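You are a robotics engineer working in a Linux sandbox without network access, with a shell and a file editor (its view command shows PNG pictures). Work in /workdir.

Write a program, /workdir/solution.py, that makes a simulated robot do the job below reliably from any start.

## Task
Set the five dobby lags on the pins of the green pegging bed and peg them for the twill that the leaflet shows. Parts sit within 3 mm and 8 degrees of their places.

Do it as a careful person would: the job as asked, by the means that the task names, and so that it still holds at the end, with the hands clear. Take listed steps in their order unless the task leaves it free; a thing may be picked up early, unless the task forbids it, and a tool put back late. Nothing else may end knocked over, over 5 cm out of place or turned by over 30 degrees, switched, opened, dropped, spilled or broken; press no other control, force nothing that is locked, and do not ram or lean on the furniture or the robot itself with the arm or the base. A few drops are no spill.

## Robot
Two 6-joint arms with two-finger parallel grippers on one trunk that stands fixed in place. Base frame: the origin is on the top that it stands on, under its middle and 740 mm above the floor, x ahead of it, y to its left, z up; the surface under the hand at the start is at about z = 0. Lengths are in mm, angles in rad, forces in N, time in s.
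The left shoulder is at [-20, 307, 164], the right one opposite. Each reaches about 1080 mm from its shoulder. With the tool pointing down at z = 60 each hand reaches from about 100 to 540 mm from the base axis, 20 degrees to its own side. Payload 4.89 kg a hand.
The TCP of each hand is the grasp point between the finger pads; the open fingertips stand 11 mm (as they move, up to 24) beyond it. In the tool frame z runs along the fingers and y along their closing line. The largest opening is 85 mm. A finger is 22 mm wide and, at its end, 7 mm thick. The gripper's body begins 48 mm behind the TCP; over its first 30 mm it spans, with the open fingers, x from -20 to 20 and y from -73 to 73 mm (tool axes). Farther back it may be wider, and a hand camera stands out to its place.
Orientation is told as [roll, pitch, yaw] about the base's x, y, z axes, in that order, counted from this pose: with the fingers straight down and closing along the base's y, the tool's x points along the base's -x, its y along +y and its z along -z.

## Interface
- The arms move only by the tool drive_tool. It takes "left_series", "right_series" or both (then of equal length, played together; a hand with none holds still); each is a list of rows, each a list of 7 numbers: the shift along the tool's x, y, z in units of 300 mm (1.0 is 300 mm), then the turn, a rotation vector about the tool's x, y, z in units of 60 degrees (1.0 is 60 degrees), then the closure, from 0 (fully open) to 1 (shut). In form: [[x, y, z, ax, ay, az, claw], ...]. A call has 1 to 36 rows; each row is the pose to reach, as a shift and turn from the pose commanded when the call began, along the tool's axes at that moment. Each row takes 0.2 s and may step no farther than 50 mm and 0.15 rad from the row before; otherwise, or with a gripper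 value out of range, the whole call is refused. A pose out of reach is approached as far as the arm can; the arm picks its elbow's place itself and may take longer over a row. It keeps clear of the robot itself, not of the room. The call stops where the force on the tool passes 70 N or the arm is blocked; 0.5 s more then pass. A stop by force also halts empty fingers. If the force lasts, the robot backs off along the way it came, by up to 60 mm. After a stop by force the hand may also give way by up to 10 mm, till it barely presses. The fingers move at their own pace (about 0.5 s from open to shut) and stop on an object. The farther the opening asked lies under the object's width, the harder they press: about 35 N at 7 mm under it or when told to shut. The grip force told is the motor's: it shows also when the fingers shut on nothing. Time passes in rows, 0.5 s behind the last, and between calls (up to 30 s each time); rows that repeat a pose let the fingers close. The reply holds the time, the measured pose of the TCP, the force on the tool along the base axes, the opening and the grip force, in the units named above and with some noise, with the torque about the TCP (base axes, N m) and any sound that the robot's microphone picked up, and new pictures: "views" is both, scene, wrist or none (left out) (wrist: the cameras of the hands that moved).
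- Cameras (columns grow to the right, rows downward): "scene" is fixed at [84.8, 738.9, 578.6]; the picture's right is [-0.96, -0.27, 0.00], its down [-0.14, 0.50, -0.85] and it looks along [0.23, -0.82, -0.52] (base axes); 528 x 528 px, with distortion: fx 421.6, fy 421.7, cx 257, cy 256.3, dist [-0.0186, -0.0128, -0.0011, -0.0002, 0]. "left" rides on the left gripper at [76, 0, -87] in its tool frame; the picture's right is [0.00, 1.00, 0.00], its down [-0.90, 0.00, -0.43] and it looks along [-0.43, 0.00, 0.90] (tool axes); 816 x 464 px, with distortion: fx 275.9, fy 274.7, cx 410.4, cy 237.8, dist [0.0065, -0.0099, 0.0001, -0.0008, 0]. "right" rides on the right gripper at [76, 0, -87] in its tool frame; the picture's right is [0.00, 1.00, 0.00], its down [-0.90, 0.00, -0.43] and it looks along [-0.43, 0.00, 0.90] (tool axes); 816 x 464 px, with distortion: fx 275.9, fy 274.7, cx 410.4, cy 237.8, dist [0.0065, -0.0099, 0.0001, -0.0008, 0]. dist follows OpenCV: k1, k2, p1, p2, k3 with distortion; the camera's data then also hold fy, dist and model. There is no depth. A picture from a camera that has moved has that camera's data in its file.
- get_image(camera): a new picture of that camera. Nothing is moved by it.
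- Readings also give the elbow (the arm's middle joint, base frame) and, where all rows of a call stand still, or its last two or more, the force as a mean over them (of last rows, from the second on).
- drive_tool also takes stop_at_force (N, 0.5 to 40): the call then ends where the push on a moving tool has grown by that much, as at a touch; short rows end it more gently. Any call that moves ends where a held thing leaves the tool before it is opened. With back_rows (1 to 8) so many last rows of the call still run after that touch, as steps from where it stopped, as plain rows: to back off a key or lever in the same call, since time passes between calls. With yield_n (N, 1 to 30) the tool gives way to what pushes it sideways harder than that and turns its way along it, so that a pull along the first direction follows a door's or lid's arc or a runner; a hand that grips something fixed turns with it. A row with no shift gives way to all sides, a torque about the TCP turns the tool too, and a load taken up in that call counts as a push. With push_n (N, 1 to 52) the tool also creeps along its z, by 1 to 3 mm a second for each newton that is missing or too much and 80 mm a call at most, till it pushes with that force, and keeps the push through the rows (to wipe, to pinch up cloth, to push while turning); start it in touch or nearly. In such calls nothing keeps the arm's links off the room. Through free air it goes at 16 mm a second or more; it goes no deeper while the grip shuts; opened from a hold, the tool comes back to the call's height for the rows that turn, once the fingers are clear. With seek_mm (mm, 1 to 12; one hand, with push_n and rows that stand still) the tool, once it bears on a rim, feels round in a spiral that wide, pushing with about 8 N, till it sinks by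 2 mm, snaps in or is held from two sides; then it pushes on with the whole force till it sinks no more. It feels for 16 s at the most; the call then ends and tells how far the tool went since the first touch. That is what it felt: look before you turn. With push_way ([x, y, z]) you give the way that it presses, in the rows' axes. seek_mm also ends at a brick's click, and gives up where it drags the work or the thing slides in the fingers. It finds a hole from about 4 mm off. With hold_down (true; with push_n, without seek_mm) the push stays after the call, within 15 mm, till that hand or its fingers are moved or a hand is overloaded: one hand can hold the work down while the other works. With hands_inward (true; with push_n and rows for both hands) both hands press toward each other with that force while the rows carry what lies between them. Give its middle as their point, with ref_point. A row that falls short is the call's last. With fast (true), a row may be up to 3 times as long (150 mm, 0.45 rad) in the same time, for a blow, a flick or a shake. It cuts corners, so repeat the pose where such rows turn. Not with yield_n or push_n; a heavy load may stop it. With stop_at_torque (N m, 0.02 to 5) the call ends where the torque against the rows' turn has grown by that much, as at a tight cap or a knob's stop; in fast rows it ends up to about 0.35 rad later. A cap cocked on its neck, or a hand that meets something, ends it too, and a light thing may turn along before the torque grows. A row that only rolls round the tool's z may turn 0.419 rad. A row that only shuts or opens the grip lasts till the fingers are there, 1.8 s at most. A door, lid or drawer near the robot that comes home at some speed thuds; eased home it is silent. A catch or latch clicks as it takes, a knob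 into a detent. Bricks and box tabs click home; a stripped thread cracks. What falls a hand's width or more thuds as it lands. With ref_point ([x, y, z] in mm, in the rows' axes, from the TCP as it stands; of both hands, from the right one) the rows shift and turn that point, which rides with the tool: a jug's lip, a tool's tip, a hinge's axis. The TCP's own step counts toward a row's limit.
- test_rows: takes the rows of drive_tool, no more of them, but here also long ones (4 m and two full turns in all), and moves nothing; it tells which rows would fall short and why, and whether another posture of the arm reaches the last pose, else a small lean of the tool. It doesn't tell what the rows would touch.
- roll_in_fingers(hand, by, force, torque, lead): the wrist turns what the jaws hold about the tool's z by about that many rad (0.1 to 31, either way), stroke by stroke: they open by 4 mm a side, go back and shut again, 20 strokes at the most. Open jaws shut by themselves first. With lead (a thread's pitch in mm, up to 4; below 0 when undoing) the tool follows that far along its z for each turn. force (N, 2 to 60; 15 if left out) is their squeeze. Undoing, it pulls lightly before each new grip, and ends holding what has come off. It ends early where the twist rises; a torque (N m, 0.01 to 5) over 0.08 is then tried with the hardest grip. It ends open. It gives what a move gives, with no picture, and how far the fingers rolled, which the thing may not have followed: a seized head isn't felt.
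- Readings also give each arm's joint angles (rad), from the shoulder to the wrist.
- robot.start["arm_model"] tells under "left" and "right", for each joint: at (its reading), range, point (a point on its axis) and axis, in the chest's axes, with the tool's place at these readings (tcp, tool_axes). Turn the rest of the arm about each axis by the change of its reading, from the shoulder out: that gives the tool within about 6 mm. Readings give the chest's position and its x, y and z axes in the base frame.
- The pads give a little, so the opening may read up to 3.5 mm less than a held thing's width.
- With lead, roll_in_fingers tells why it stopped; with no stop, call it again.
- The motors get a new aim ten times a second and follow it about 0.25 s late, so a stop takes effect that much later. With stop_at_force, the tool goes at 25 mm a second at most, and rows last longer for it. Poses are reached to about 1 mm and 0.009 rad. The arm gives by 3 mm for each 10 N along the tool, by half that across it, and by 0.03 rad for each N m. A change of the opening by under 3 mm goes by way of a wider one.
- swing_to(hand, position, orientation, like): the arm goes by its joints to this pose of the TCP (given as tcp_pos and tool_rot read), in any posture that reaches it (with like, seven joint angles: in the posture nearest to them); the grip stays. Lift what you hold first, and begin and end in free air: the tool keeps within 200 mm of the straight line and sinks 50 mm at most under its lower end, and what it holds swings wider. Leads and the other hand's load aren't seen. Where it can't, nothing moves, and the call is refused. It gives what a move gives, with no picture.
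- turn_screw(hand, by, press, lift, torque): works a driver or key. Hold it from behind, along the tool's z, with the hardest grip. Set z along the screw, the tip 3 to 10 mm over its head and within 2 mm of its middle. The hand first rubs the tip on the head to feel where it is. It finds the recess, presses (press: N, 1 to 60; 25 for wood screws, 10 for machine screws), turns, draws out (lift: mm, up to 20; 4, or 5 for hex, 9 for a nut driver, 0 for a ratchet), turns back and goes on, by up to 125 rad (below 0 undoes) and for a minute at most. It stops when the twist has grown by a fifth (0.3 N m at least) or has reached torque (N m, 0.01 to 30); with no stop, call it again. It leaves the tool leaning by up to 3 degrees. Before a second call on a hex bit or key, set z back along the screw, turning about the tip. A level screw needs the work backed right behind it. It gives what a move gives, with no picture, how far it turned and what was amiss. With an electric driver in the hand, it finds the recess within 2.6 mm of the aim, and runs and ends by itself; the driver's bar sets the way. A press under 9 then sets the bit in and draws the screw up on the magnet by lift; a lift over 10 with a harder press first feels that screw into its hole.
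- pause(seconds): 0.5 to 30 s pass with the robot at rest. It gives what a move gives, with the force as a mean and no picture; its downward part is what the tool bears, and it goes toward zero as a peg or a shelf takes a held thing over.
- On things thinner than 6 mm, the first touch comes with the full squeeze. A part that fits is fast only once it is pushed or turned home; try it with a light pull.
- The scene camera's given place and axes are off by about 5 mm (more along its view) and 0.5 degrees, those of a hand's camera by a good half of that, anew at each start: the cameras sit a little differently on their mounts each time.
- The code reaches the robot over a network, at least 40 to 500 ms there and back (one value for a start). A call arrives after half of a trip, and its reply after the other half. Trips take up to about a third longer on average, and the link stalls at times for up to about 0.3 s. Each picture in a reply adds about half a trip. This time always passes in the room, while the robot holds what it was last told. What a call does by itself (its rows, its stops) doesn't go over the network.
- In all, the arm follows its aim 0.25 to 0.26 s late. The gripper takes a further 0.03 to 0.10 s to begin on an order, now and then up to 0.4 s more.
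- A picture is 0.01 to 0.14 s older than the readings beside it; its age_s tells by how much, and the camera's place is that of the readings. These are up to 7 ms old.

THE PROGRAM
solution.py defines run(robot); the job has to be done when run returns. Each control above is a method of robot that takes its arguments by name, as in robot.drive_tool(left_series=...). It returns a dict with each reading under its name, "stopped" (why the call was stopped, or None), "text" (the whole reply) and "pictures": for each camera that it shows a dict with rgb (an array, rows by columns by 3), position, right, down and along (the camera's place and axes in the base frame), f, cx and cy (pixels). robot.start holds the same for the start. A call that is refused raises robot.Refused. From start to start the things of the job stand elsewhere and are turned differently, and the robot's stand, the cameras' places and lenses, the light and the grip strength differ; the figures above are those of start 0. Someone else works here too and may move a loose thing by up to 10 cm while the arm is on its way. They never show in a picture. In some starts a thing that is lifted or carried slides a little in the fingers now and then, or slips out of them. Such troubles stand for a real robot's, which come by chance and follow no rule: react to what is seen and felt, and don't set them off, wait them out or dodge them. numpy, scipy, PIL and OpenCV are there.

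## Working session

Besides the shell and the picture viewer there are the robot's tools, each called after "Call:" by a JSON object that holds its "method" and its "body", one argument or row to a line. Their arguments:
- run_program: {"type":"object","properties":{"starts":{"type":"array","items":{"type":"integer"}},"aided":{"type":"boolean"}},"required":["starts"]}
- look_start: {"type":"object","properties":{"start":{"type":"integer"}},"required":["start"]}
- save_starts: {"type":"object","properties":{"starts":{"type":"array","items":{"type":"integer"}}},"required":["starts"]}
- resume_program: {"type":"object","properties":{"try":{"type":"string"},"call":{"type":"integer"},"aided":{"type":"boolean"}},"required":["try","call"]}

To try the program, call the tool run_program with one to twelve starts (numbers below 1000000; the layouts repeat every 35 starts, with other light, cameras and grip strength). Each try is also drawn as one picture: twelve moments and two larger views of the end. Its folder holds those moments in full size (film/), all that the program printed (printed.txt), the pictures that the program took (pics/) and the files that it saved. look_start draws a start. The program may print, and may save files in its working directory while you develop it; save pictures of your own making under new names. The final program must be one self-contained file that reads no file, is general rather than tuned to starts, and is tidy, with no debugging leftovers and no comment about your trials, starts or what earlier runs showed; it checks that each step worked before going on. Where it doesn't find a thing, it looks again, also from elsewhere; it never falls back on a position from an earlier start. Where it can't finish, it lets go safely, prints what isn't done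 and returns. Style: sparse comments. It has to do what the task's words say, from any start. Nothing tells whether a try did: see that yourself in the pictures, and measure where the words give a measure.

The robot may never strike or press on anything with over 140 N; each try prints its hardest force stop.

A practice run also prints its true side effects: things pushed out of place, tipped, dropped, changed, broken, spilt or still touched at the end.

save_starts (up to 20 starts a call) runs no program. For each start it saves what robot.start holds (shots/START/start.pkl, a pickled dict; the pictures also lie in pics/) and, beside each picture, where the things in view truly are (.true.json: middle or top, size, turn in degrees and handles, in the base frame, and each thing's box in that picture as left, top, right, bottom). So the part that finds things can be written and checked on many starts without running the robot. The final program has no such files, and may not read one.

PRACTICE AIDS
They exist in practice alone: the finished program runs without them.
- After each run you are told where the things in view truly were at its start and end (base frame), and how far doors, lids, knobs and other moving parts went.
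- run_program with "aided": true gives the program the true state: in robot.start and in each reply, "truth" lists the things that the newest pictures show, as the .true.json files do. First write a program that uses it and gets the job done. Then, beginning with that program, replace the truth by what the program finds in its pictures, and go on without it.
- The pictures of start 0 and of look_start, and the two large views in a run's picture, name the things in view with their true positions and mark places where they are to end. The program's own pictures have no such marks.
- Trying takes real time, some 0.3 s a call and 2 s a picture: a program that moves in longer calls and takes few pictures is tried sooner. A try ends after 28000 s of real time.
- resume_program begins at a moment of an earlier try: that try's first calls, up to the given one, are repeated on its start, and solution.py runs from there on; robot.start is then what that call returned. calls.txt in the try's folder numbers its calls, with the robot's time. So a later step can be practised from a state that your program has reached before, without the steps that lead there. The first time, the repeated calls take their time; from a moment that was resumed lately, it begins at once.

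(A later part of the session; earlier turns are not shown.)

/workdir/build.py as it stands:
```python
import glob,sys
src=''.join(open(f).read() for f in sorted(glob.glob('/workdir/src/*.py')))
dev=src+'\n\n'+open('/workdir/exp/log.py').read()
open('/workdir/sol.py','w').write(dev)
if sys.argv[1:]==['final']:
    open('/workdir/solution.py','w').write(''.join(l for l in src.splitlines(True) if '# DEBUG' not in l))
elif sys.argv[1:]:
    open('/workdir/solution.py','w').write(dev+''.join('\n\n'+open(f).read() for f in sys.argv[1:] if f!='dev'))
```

```bash
cd /workdir && cat src/p_job.py; cat exp/log.py
```

```text
# ---------------------------------------------------------------- looking round

SURVEY = [(470, 400, 280, 0.15), (370, 380, 250, 0.45), (270, 130, 250, 0.45), (430, 110, 270, 0.1)]
STRIP_VIEWS = [(0, (40, 0, 80)), (0.45, (20, 0, 70)), (0, (50, 30, 140)),
               (-0.35, (60, 0, 90)), (0, (40, -30, 80)), (0.45, (20, 0, 70))]
WIDE = [(30, -80, 210), (30, 80, 210)]
ALL_ROUND = np.arange(12) * np.pi / 6
CAMERA = np.array([76.0, 0, -87])


class Eyes:
    """Takes the hand cameras to where they see what is needed."""

    def __init__(self, bot, bench):
        self.bot, self.bench = bot, bench
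        self.random = np.random.default_rng(1)

    def first_of(self, arm, poses):
        """A view from the first of the poses that the arm gets to, as a list of one or none."""
        for goal in poses[arm.spare(poses, load=arm.load) > 0][:3]:
            with suppress(Trouble):
                return [arm.travel(goal, look=True)]
        return []

    def hidden(self, poses, target):
        eyes = apply(poses, [CAMERA])
        behind = (segment_distance(eyes, target, POSTS, POSTS + np.outer((164, 164, 100), Z)) < (68, 68, 50)).any(1)
        share = np.linspace(0.1, 1, 10)[:, None]
        return behind | (self.bot.room[0].distance(eyes * share + target * (1 - share)) < 0).any(1)

    def look_at(self, target, spots, yaws=ALL_ROUND, arms=None, whim=0.0):
        """Views in which the target lies at each of the spots of the tool frame."""
        lean, yaw, scale = combinations(both_ways(0.3, 0.55), yaws, (1, 1.5, 2.2))
        turns = tool_turns(lean, yaw) @ pose((0, 0, TIP))
        poses = np.stack([shifted(turns, target - apply(turns, np.outer(scale, spot)[:, None])[:, 0])
                          for spot in spots], 1)
        flat, options = poses.reshape(-1, 4, 4), []
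        for arm in arms or self.bot.arms.values():
            spare = arm.spare(flat, load=arm.load).reshape(len(yaw), -1).min(1)
            each = 5 * self.hidden(flat, target) + arm.dislike(flat) + 0.06 * arm.effort(flat)
            costs = (each.reshape(len(yaw), -1).sum(1) + 2.5 * np.abs(lean) + 4 * (scale - 1)
                     + whim * self.random.random(len(yaw)))
            options += [(costs[k], arm, poses[k]) for k in np.flatnonzero(spare > 0)]
        options = ((arm, poses) for _, arm, poses in sorted(options, key=lambda option: option[0])
                   if arm.spare(poses, load=arm.load, other=arm.other.parked_links()).min() > 0)
        for arm, poses in islice(options, 4):
            with suppress(Trouble):
                poses = poses[np.argsort(arm.effort(poses))]
                return [arm.travel(T, poses, look=True) for T in poses]
        raise Trouble("no view of it can be had")

    def find_leaflet(self):
        views = [self.bot.view(name, self.bot.robot.start) for name in self.bot.cameras]
        for attempt in range(3):
            leaflet, score = find_leaflet(views)
            if score > 0.45:
                return leaflet
            for hand, arm in self.bot.arms.items():
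                views += self.first_of(arm, np.array([
                    tool_pose((x, SIDE[hand] * (90 + 70 * attempt), 420), (0, -0.1, 0)) for x in (350, 300, 400)]))
                arm.park()
            views.append(self.bot.view("scene"))
        raise Trouble("the leaflet was not found")

    def survey(self, shift):
        views = []
        for hand in HANDS[::-1]:
            arm = self.bot.arms[hand]
            for x, y, z, lean in SURVEY:
                views += self.first_of(arm, np.array([
                    tool_pose((x + dx - shift, SIDE[hand] * (y - dy), z + shift), (0, lean, 0))
                    for dy in range(0, 161, 40) for dx in both_ways(30)]))
            arm.park()
        return views

    def strip_views(self, bed):
        views = []
        for arm in self.bot.arms.values():
            for k, (lean, spot) in enumerate(STRIP_VIEWS):
                yaws, leans = combinations(k - 2.5 + np.array(both_ways(0.2, 0.4)), (lean, lean / 2, 0))
                turns = tool_turns(leans, yaws) @ pose((0, 0, TIP))
                views += self.first_of(arm, shifted(turns, apply(bed, STRIP[0]).mean(0) - apply(turns, [spot])[:, 0]))
            arm.park()
        return views

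    def read_plan(self, leaflet):
        for x, y, z in ((-70, -100, 170), (-70, -100, 200), (-100, -70, 190), (-50, -120, 230), (-120, -110, 160)):
            for arm in self.bot.arms.values():
                for view in self.first_of(arm, (leaflet @ tool_pose((x, y, z), (0, -0.7, 0)))[None]):
                    plan = read_plan(view, leaflet)
                    if plan:
                        return plan
        raise Trouble("the leaflet could not be read")

    def get_bearings(self):
        """Finds the fixed things, the errors of the cameras, the loose parts and the plan."""
        bot, bench = self.bot, self.bench
        leaflet = self.find_leaflet()
        bot.room = room_solids(leaflet)
        for shift in (0, 40, 80):
            views = self.survey(shift)
            balance(views, bed_area(leaflet))
            bed = find_bed(views, bed_area(leaflet))
            if bed is not None:
                bench.bed, fits = calibrate(self.strip_views(bed) + views, bed)
                debug("calibration", fits, bench.bed)  # DEBUG
                if fits > 0.5:
                    break
        else:
            raise Trouble("the bed was not found")
        leaflet = find_leaflet(views, leaflet)[0]
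        bot.room = room_solids(leaflet, find_side_wall(views, leaflet))
        bench.area = bed_area(leaflet)
        bench.rack = find_rack(views, bench.area)
        bench.board = find_board(views, bench.area, bench.rack)
        bench.places += [Place(Peg, colour, (HOLE_X[hole], ROW_Y[row], LAG_TOP),
                               f"the {colour} peg in hole {hole} of lag {row + 1}")
                         for (row, hole), colour in self.read_plan(leaflet).items()]
        bench.notice(views, bench.area)
        remember(leaflet, bot.room, bench)  # DEBUG
        debug("found", len(bench.loose), bench.rack, bench.board)  # DEBUG

    def look_round(self, point, whim=0.0):
        point = np.r_[point[:2], 15]
        views = self.look_at(point, WIDE, whim=whim)
        self.bench.notice(views, self.bench.area.around(point, 230))

    def search(self, near, enough):
        """Looks at the bench piece by piece, beginning near a point, till enough() holds."""
        area = self.bench.area
        points = area.grid(170, 15).reshape(-1, 3) + np.r_[self.random.uniform(30, 110, 2), 0]
        for point in sorted(points[area.holds(points)], key=lambda point: norm(point - near)):
            if not enough() and all(solid.distance(point) > 0 for solid in self.bot.room):
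                with suppress(Trouble):
                    self.look_round(point, whim=2)

    def inspect(self, part):
        """The part as close views show it, with its neighbours."""
        bench = self.bench
        views = self.look_at(part.middle, part.spots, part.look_yaws(), whim=min(part.tries - 1, 2) * 1.5)
        if bench.rack is not None:
            rack, fits = fit_rack(views, bench.rack, (4, 3))
            bench.rack = rack if fits > 0.6 else bench.rack
        bench.loose.remove(part)
        if isinstance(part, Peg):
            seen = nearest(bench.notice(views, bench.area.around(part.middle, 75), (Peg,)), part, 25)
        else:
            fits, T = fit_lag(views, part.T)
            seen = part.at(T) if fits > 0.7 else None
        if seen is None:
            raise Trouble("it is no longer there")
        seen.tries = part.tries
        bench.enter(seen)
        debug("inspect", seen.colour, seen.T, seen.cover(views))  # DEBUG
        return seen

    def verify(self, place, views):
        """Keeps the place as filled only if the views, or else closer ones, show its part sitting there."""
        part = self.bench.seat(place)
        debug("  check", place.name, truth_of(self.bot, part))  # DEBUG
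        if not self.bench.shows_seated(place, views):
            place.filled = self.bench.shows_seated(place, self.look_at(part.middle, part.spots, part.look_yaws()))
            debug("  closer", place.filled)  # DEBUG
        if not place.filled:
            raise Trouble(f"{place.name} does not sit")

    def bed_marks(self, views):
        """Marks that tell where the bed is: its strip, and the open holes of the lags on it."""
        filled = [p.at for p in self.bench.places if p.filled]
        centres = [(x, y, LAG_TOP - 1.3) for x, y in product(HOLE_X[1:-1], ROW_Y)
                   if (0, y, LAG_TOP) in filled and (x, y, LAG_TOP) not in filled]
        return lambda T, reach: [marks for v in views for marks in (
            edges(v, T, STRIP, "brass", reach, 8), holes(v, T, np.reshape(centres, (-1, 3)), reach))]

    def bed_is_still(self, view):
        bed = self.bench.bed
        if sum(marks.sought for marks in self.bed_marks([view])(bed, 3)) < 16:
            return True
        seen, fits = refine(bed, self.bed_marks([view]), (5, 3, 2), (2, 2, 0, 0, 0, 0.01))
        debug("  bed", fits, difference(bed, seen))  # DEBUG
        return fits > 0.25 and norm(apply(seen, PINS) - apply(bed, PINS)).max() < 2

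    def find_bed_again(self, arms=None):
        bench = self.bench
        for whim in (0, 3, 3):
            views = self.look_at(bench.bed[:3, 3], WIDE, arms=arms, whim=whim)
            guesses = (lambda: bench.bed, lambda: find_bed(views, bench.area.around(bench.bed[:3, 3], 330)))
            for guess in filter(lambda T: T is not None, (make() for make in guesses)):
                bed, fits = refine(guess, self.bed_marks(views), (8, 5, 3, 2), (5, 5, 0, 0, 0, 0.03))
                debug("  bed again", fits, difference(bench.bed, bed))  # DEBUG
                if fits > 0.5:
                    bench.bed = bed
                    return views
        raise Trouble("the bed was not found again")


# ---------------------------------------------------------------- the work

class Job:
    def __init__(self, robot):
        self.bot, self.bench = Bot(robot), Bench()
        self.eyes = Eyes(self.bot, self.bench)
        self.arms = list(self.bot.arms.values())
        self.last_seen = np.array([350.0, 0, 0])

    def take(self, part, grasp):
        arm = grasp.arm
        debug("take", arm.hand, grasp.cost, grasp.opening, grasp.width, grasp.T, grasp.place and grasp.place.name)  # DEBUG
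        arm.claw = 1 - grasp.opening / 85
        view = arm.travel(above(grasp.T), [grasp.T], look=True)
        seen = part.refit([view], (6, 3, 2), np.r_[2 - 1.5 * np.abs(part.T[2, :3]), 0, 0, 0])
        debug("  hover", seen.cover([view]), difference(part.T, seen.T)[:3])  # DEBUG
        if view.sample(view.free(), part.middle) > 0.99 and (
                seen.cover([view]) < 0.45 or norm(seen.middle - part.middle) > 3):
            raise Trouble("it has moved")
        self.lower(arm, grasp.T)
        if arm.force[2] > 2.5:
            arm.slide(shifted(arm.pose, 0.8 * Z))
        arm.grip(0)
        debug("  shut", arm.opening, arm.force)  # DEBUG
        if not 6 < arm.opening < grasp.width + 5:
            arm.failures.append(above(grasp.T))
            arm.grip(grasp.opening)
            raise Trouble("the fingers did not shut on it")
        self.bench.loose.remove(part)
        arm.load = part.seen_from(arm.pose).gripped()
        if part.way_out().any():
            debug("OUT", part.way_out())  # DEBUG
            arm.feel(shifted(arm.aim, part.way_out() + 1.5 * Z), 8)

    def lower(self, arm, goal):
        arm.settle(above(goal))
        short = arm.feel(goal, 5)
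        debug("  down", short, arm.force, difference(goal, arm.pose))  # DEBUG
        if short > 3:
            arm.failures.append(above(goal))
            raise Trouble("the fingers met something")

    def push(self, part):
        """Pushes a part that the fingers cannot get round; where it ends has to be seen."""
        plan = choose_push(self.bench, part, self.arms, self.bench.solids(without=part)) if part.tries > 2 else None
        if plan is None:
            raise Trouble("there is no room to take it")
        start, shift = plan
        debug("PUSH", start.arm.hand, start.opening, start.T, shift)  # DEBUG
        start.arm.claw = 1 - start.opening / 85
        start.arm.travel(above(start.T), [start.T, shifted(start.T, shift)])
        self.lower(start.arm, start.T)
        short = start.arm.feel(shifted(start.T, shift), 12)
        debug("  pushed", short, start.arm.force)  # DEBUG
        start.arm.slide(shifted(start.arm.aim, -3 * unit(shift)))
        start.arm.rise()
        self.last_seen = part.middle + shift - short * unit(shift)
        self.eyes.look_round(self.last_seen)

    def holds_well(self, arm, view):
        """Whether it is known how the part lies in the fingers; follows a slide that can be measured."""
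        if arm.opening < 5:
            raise Trouble("it slipped from the fingers")
        if view is None:
            raise Trouble("it caught on something")
        before = arm.load.at(view.tool @ arm.load.T)
        seen = before.followed(view, [p for p in self.bench.seated() + self.bench.loose if p.colour == before.colour])
        debug("  load", arm.opening, seen and difference(before.T, seen.T)[[0, 2, 4]], truth_of(self.bot, before))  # DEBUG
        if seen not in (before, None):
            arm.load = seen.seen_from(view.tool).gripped()
            arm.rise()
        view.hide(before.pieces)
        return seen is not None and abs(arm.opening - before.width) < 1.5

    def aim_at_place(self, arm):
        """Brings the held part over an open place, till neither it nor the bed is seen to shift."""
        bed_found = False
        for _ in range(5):
            load = arm.load
            stop = way_in(self.bench, arm, load, self.bench.open_places(load), self.bench.solids())
            if stop is None:
                break
            try:
                view = arm.travel(above(stop.T, load), [stop.T], look=True)
            except Trouble:
                if arm.opening < 5:
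                    raise
                continue
            if not self.holds_well(arm, view):
                break
            if not bed_found and not self.eyes.bed_is_still(view):
                self.eyes.find_bed_again([arm])
                bed_found = True
            elif arm.load is load:
                return stop
        return None

    def insert(self, arm, stop, seek):
        """Lowers the held part into its place; tells whether it went in."""
        depth = arm.load.depth
        near = shifted(stop.T, (depth + 4) * Z)
        if arm.feel(near, 5, step=5) < 2:
            arm.settle(near)
            debug("  near", difference(near, arm.pose))  # DEBUG
            arm.feel(shifted(stop.T, -2 * Z), 10, step=3)
        debug("  in", stop.place.name, stop.cost, (arm.pose - stop.T)[:3, 3], arm.force, self.bot.reply["stopped"])  # DEBUG
        if seek and 7 < (arm.pose - stop.T)[2, 3] < depth + 3:
            arm.drive(np.array([arm.aim] * 3), push_n=12, seek_mm=5, push_way=(-arm.aim[2, :3]).tolist())
            debug("  seek", (arm.pose - stop.T)[:3, 3], arm.force, self.bot.reply["stopped"])  # DEBUG
        return (arm.pose - stop.T)[2, 3] < 7 and arm.opening > 5

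    def let_go(self, arm, opening):
        arm.slide(shifted(arm.aim, Z * max((arm.pose - arm.aim)[2, 3], 0)))
        arm.grip(opening)
        arm.load = None

    def set_in_place(self, arm):
        for attempt in range(3):
            stop = self.aim_at_place(arm)
            if stop is None:
                return False
            if self.insert(arm, stop, seek=attempt > 0):
                self.let_go(arm, stop.opening)
                stop.place.filled = True
                self.last_seen = arm.pose[:3, 3]
                self.eyes.verify(stop.place, list(filter(None, [arm.rise(look=True)])))
                return True
            arm.rise()
        return False

    def lay_aside(self, arm):
        stop = choose_spot(self.bench, arm, round(arm.opening), self.arms)
        if stop is None:
            raise Trouble("there is no spot to lay it down")
        debug("aside", stop.T)  # DEBUG
        arm.travel(above(stop.T, arm.load), [stop.T])
        arm.feel(shifted(stop.T, -2 * Z), 3, step=3)
        part = arm.load.at(arm.pose @ arm.load.T)
        self.let_go(arm, stop.opening)
        self.bench.loose.append(part.at_rest(self.bench.floor(part.middle)))
        self.last_seen = part.middle
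        arm.rise()

    def bring(self, part):
        """Takes the part a step toward its place."""
        self.last_seen = part.middle
        part = self.eyes.inspect(part)
        if part not in self.bench.loose:
            return
        grasp = choose_grasp(self.bench, part, self.arms, self.bench.solids(without=part))
        if grasp is None:
            return self.push(part)
        arm = grasp.arm
        self.take(part, grasp)
        if not (self.holds_well(arm, arm.rise(look=True)) and grasp.place and self.set_in_place(arm)):
            self.lay_aside(arm)

    def free_hands(self):
        """Lays down what is held, and lifts the hands."""
        for arm in self.arms:
            for _ in range(3):
                if arm.load is not None and arm.opening > 5:
                    arm.rise()
                    with suppress(Trouble):
                        self.lay_aside(arm)
            if arm.load is not None:
                self.last_seen = arm.pose[:3, 3]
                if arm.opening > 5:
                    arm.feel(shifted(arm.aim, -Z * arm.aim[2, 3]), 3)
                self.let_go(arm, arm.opening + 8)
            arm.rise()

    def next_part(self):
        """First what lies in the way; then lags that no other lies on; then pegs, the standing ones first."""
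        bench = self.bench

        def order(part):
            covered = any(p.middle[2] > part.middle[2] + 3 and segment_distance(*p.core, *part.core) < 22
                          for p in bench.loose if isinstance(p, Lag))
            return (part.tries // 2, not bench.in_the_way(part), covered, part.T[2, 2] < 0.9,
                    -round(part.T[2, 3] / 6), norm(part.middle - self.last_seen))

        return min((p for p in bench.loose if p.tries < 8 and (bench.open_places(p) or bench.in_the_way(p))),
                   key=order, default=None)

    def check_all(self):
        self.last_seen = self.bench.bed[:3, 3]
        views = self.eyes.find_bed_again()
        for place in self.bench.places:
            self.eyes.verify(place, views)

    def work(self):
        self.eyes.get_bearings()
        vain_searches = 0
        for _ in range(80):
            part = self.next_part()
            try:
                if all(place.filled for place in self.bench.places):
                    return self.check_all()
                if part is not None:
                    part.tries += 1
                    self.bring(part)
                elif vain_searches < 2:
                    debug("SEARCH")  # DEBUG
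                    self.eyes.search(self.last_seen, self.next_part)
                    vain_searches += self.next_part() is None
                else:
                    break
            except (Trouble, self.bot.robot.Refused) as trouble:
                debug("TROUBLE", trouble, self.bot.reply["stopped"])  # DEBUG
                self.free_hands()
                with suppress(Trouble):
                    self.eyes.look_round(self.last_seen)
        raise Trouble("not every part could be found, set and checked")


def run(robot):
    robot = logged(robot)  # DEBUG
    job = Job(robot)
    try:
        job.work()
    except (Trouble, robot.Refused) as trouble:
        print("Stopped:", trouble)
    with suppress(Trouble, robot.Refused):
        job.free_hands()
        for arm in job.arms:
            arm.park()
    missing = [place.name for place in job.bench.places if not place.filled]
    print("Not done: " + ", ".join(missing) if missing else "The lags are set and pegged.")
import pickle, time
STATE = {}
class Logged:
    def __init__(s,r):
        s.r=r; s.start=r.start; s.Refused=r.Refused; s.f=open('log.pkl','wb'); s.n=0; s.put('start',{},r.start)
    def put(s,n,kw,rep):
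        rep=dict(rep); rep['pictures']={k:{a:b for a,b in p.items() if a!='rgb'} for k,p in rep.get('pictures',{}).items()}
        pickle.dump((n,kw,rep),s.f); s.f.flush()
    def __getattr__(s,n):
        def call(**kw):
            try: rep=getattr(s.r,n)(**kw)
            except s.r.Refused as e:
                print('REFUSED',n,e); s.n+=1; s.put(n,kw,dict(refused=str(e))); raise
            s.n+=1; STATE['n']=s.n; s.put(n,kw,rep)
            if 'short' in rep.get('text',''): print('SHORT',s.n,[l for l in rep['text'].split('\n') if 'short' in l])
            return rep
        return call
def logged(r): return r if type(r).__name__=='Replay' else Logged(r)
def show(x):
    if isinstance(x,np.ndarray) and x.shape==(4,4):
        return '<%.1f %.1f %.1f tilt %.0f yaw %.1f>'%(*x[:3,3],np.degrees(np.arccos(np.clip(x[2,2],-1,1))),np.degrees(np.arctan2(x[1,0],x[0,0])))
    if isinstance(x,np.ndarray):
        if x.shape==(6,): x=np.r_[x[:3],np.degrees(x[3:])]
        return '['+' '.join('%.2f'%v if abs(v)<.5 else '%.1f'%v for v in x.ravel())+']'
    if isinstance(x,(float,np.floating)): return '%.2f'%x
    return str(x)[:110]
def debug(*a):
    line=' '.join([str(STATE.get('n',STATE.get('m',0))),*map(show,a)])
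    if 'n' not in STATE or a[0][:3].isupper(): print(line[:100] if 'n' in STATE else line,flush=True)
    if 'n' in STATE:
        with open('debug.txt','a') as f: f.write(line+'\n')
def remember(leaflet,room,bench):
    if 'n' in STATE: pickle.dump(dict(leaflet=leaflet,bed=bench.bed,rack=bench.rack,board=bench.board,room=[(s.T,s.half) for s in room],loose=[(p.colour,p.T) for p in bench.loose]),open('world.pkl','wb'))
def truth_of(bot,part):
    c=apply(part.T,[(0,0,-8 if isinstance(part,Lag) else 2.5)])[0]
    if 'n' in STATE and 'fits' not in STATE: STATE['fits']=open('fits.pkl','wb')
    if 'n' in STATE: pickle.dump((STATE['n'],part.colour,part.T,{h:(c_.error,c_.cast) for h,c_ in bot.cameras.items()}),STATE['fits']); STATE['fits'].flush()
    if norm(c)==0: return ''
    ts=[t for t in bot.reply.get('truth',[]) if part.colour in t['name']]
    if not ts: return ''
    t=min(ts,key=lambda t:norm(c-t['centre'])); return '' if norm(c-t['centre'])>(60 if isinstance(part,Lag) else 24) else 'TRUE '+show((t['centre']-c)@part.T[:3,:3])+' tilt %s'%t['tilt']
```

```bash
cd /workdir && cat tmp/t23.py && python3 build.py dev && (time timeout 560 python3 tmp/t23.py) 2>&1 | tail -50
```

```text
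import sys,time,pickle; sys.path.insert(0,'.')
from sol import *
np.set_printoptions(suppress=True,linewidth=200)
B=pickle.load(open('tmp/bench.pkl','rb'))
def lean(T): return int(np.degrees(np.arccos(min(1,-T[2,2]))))*(1 if T[2,0]>=0 else -1)
for n,(b,L,wall,reply) in B.items():
    if sys.argv[1:] and str(n) not in sys.argv[1:]: continue
    class R: start=reply
    bot=Bot(R); bot.room=room_solids(L,wall); arms=list(bot.arms.values()); out=[]; t00=time.time()
    for part in sorted(b.loose,key=lambda p:(isinstance(p,Peg),p.T[2,2]<.9 and isinstance(p,Peg),-p.T[2,3])):
        for k in range(3):
            t=time.time(); g=choose_grasp(b,part,arms,b.solids(without=part)); name=f"{part.colour[0]}{part.T[:3,3].round().astype(int)}t{int(np.degrees(np.arccos(min(1,part.T[2,2]))))}"
            if g is None: out.append(name+' NONE'); break
            held=part.seen_from(g.T).gripped(); b.loose.remove(part)
            if g.place:
                w=way_in(b,g.arm,held,b.open_places(part),b.solids()); w.place.filled=True
                if g.cost>2.5 or w.cost>2.5 or lean(g.T): out.append(f"{name} {g.arm.hand[0]} c{g.cost:.1f}+{w.cost:.1f} o{g.opening:.0f} lean{lean(g.T)}/{lean(w.T)} {time.time()-t:.1f}s")
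                break
            g.arm.load=held; s=choose_spot(b,g.arm,g.width,arms); g.arm.load=None
            out.append(f"{name} ASIDE {g.arm.hand[0]} c{g.cost:.1f} w{g.width} o{g.opening:.0f} lean{lean(g.T)} {time.time()-t:.1f}s")
            part=held.at(s.T@held.T); part=part.at_rest(b.floor(part.middle)); b.loose.append(part)
    print(n,f'{time.time()-t00:.0f}s'); print('   '+'\n   '.join(out))
   w[217 257  21]t16 r c1.0+0.3 o42 lean-16/0 0.4s
12 15s
   w[213 350  22]t2 r c2.4+2.0 o42 lean-2/0 0.6s
   w[112 -47  16]t0 r c2.5+2.1 o42 lean0/0 0.6s
   b[ 361 -354   16]t90 r c7.6+4.0 o30 lean40/-49 0.7s
   b[ 277 -398   11]t116 ASIDE l c5.4 w12.5 o30 lean0 6.0s
   b[392 250  15]t90 r c3.7+3.7 o30 lean-45/44 0.9s
18 15s
   w[211 219  24]t3 r c1.2+2.2 o42 lean3/0 0.6s
   b[ 162 -343   14]t0 r c3.9+0.6 o30 lean34/34 2.3s
   b[ 161 -296   13]t0 r c2.6+0.5 o30 lean-17/-17 1.2s
   r[ 201 -442   12]t0 l c3.5+0.6 o30 lean-17/-17 1.1s
   b[ 375 -304   13]t103 l c6.0+3.6 o30 lean49/-54 1.4s
   b[ 522 -334    8]t90 r c3.0+3.7 o30 lean45/-44 1.3s
19 38s
   r[ 195 -405   13]t0 l c3.5+0.3 o30 lean-17/-17 1.6s
   r[ 257 -505   12]t0 r c2.3+0.6 o30 lean-17/-17 0.4s
   b[ 424 -405   16]t90 ASIDE r c6.7 w32 o50 lean0 8.0s
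   b[340 198  15]t90 l c2.9+3.5 o30 lean45/-44 1.4s
   b[ 374 -455   15]t90 ASIDE r c1.4 w12.5 o30 lean0 7.5s
   b[338 201  15]t90 l c2.6+3.6 o30 lean45/-44 2.2s
   b[ 462 -477   13]t119 ASIDE r c1.6 w12.5 o30 lean-34 6.4s
   b[338 201  15]t90 l c2.6+3.7 o30 lean45/-44 1.6s
   b[ 143 -359    6]t90 r c7.1+1.6 o30 lean49/-40 1.2s
25 13s
   w[161 397  25]t0 l c6.3+0.3 o42 lean31/31 0.9s
   w[209 375  25]t0 r c3.2+0.3 o42 lean0/0 0.4s
   b[ 152 -303   23]t0 l c3.8+0.4 o30 lean-17/-17 1.2s
   b[82 25 13]t0 r c2.5+0.7 o30 lean-17/-17 0.7s
   b[  80 -193   32]t132 ASIDE r c2.1 w12.5 o30 lean-45 2.7s
   b[ 391 -452    6]t90 l c4.2+3.3 o30 lean-34/55 0.9s
   b[  63 -213    9]t52 l c3.4+0.4 o30 lean55/2 0.8s
28 12s
   w[195  70  25]t4 l c0.3+0.5 o42 lean-4/0 0.5s
   w[148 210  22]t2 r c1.0+2.0 o42 lean-2/0 0.7s
   b[ 557 -345   14]t0 r c2.9+0.4 o30 lean-17/-17 1.1s
   b[ 214 -391   11]t0 l c2.5+0.3 o30 lean0/0 1.3s
   b[ 196 -463   11]t0 r c3.6+0.3 o30 lean34/34 1.2s
30 10s
   w[159 286  26]t0 l c1.7+0.3 o42 lean17/17 0.4s
   b[ 130 -313   16]t0 r c3.7+0.3 o30 lean34/34 1.7s
   b[ 117 -247   14]t0 r c2.4+0.3 o30 lean17/17 1.0s
   b[ 192 -440   11]t0 r c3.5+0.5 o30 lean34/34 1.1s
34 9s
   w[305 443  25]t0 l c1.6+1.9 o42 lean17/17 0.5s
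   w[213 479  22]t2 l c6.2+1.9 o42 lean34/31 0.7s

real	3m42.456s
user	3m39.368s
sys	0m3.032s
```

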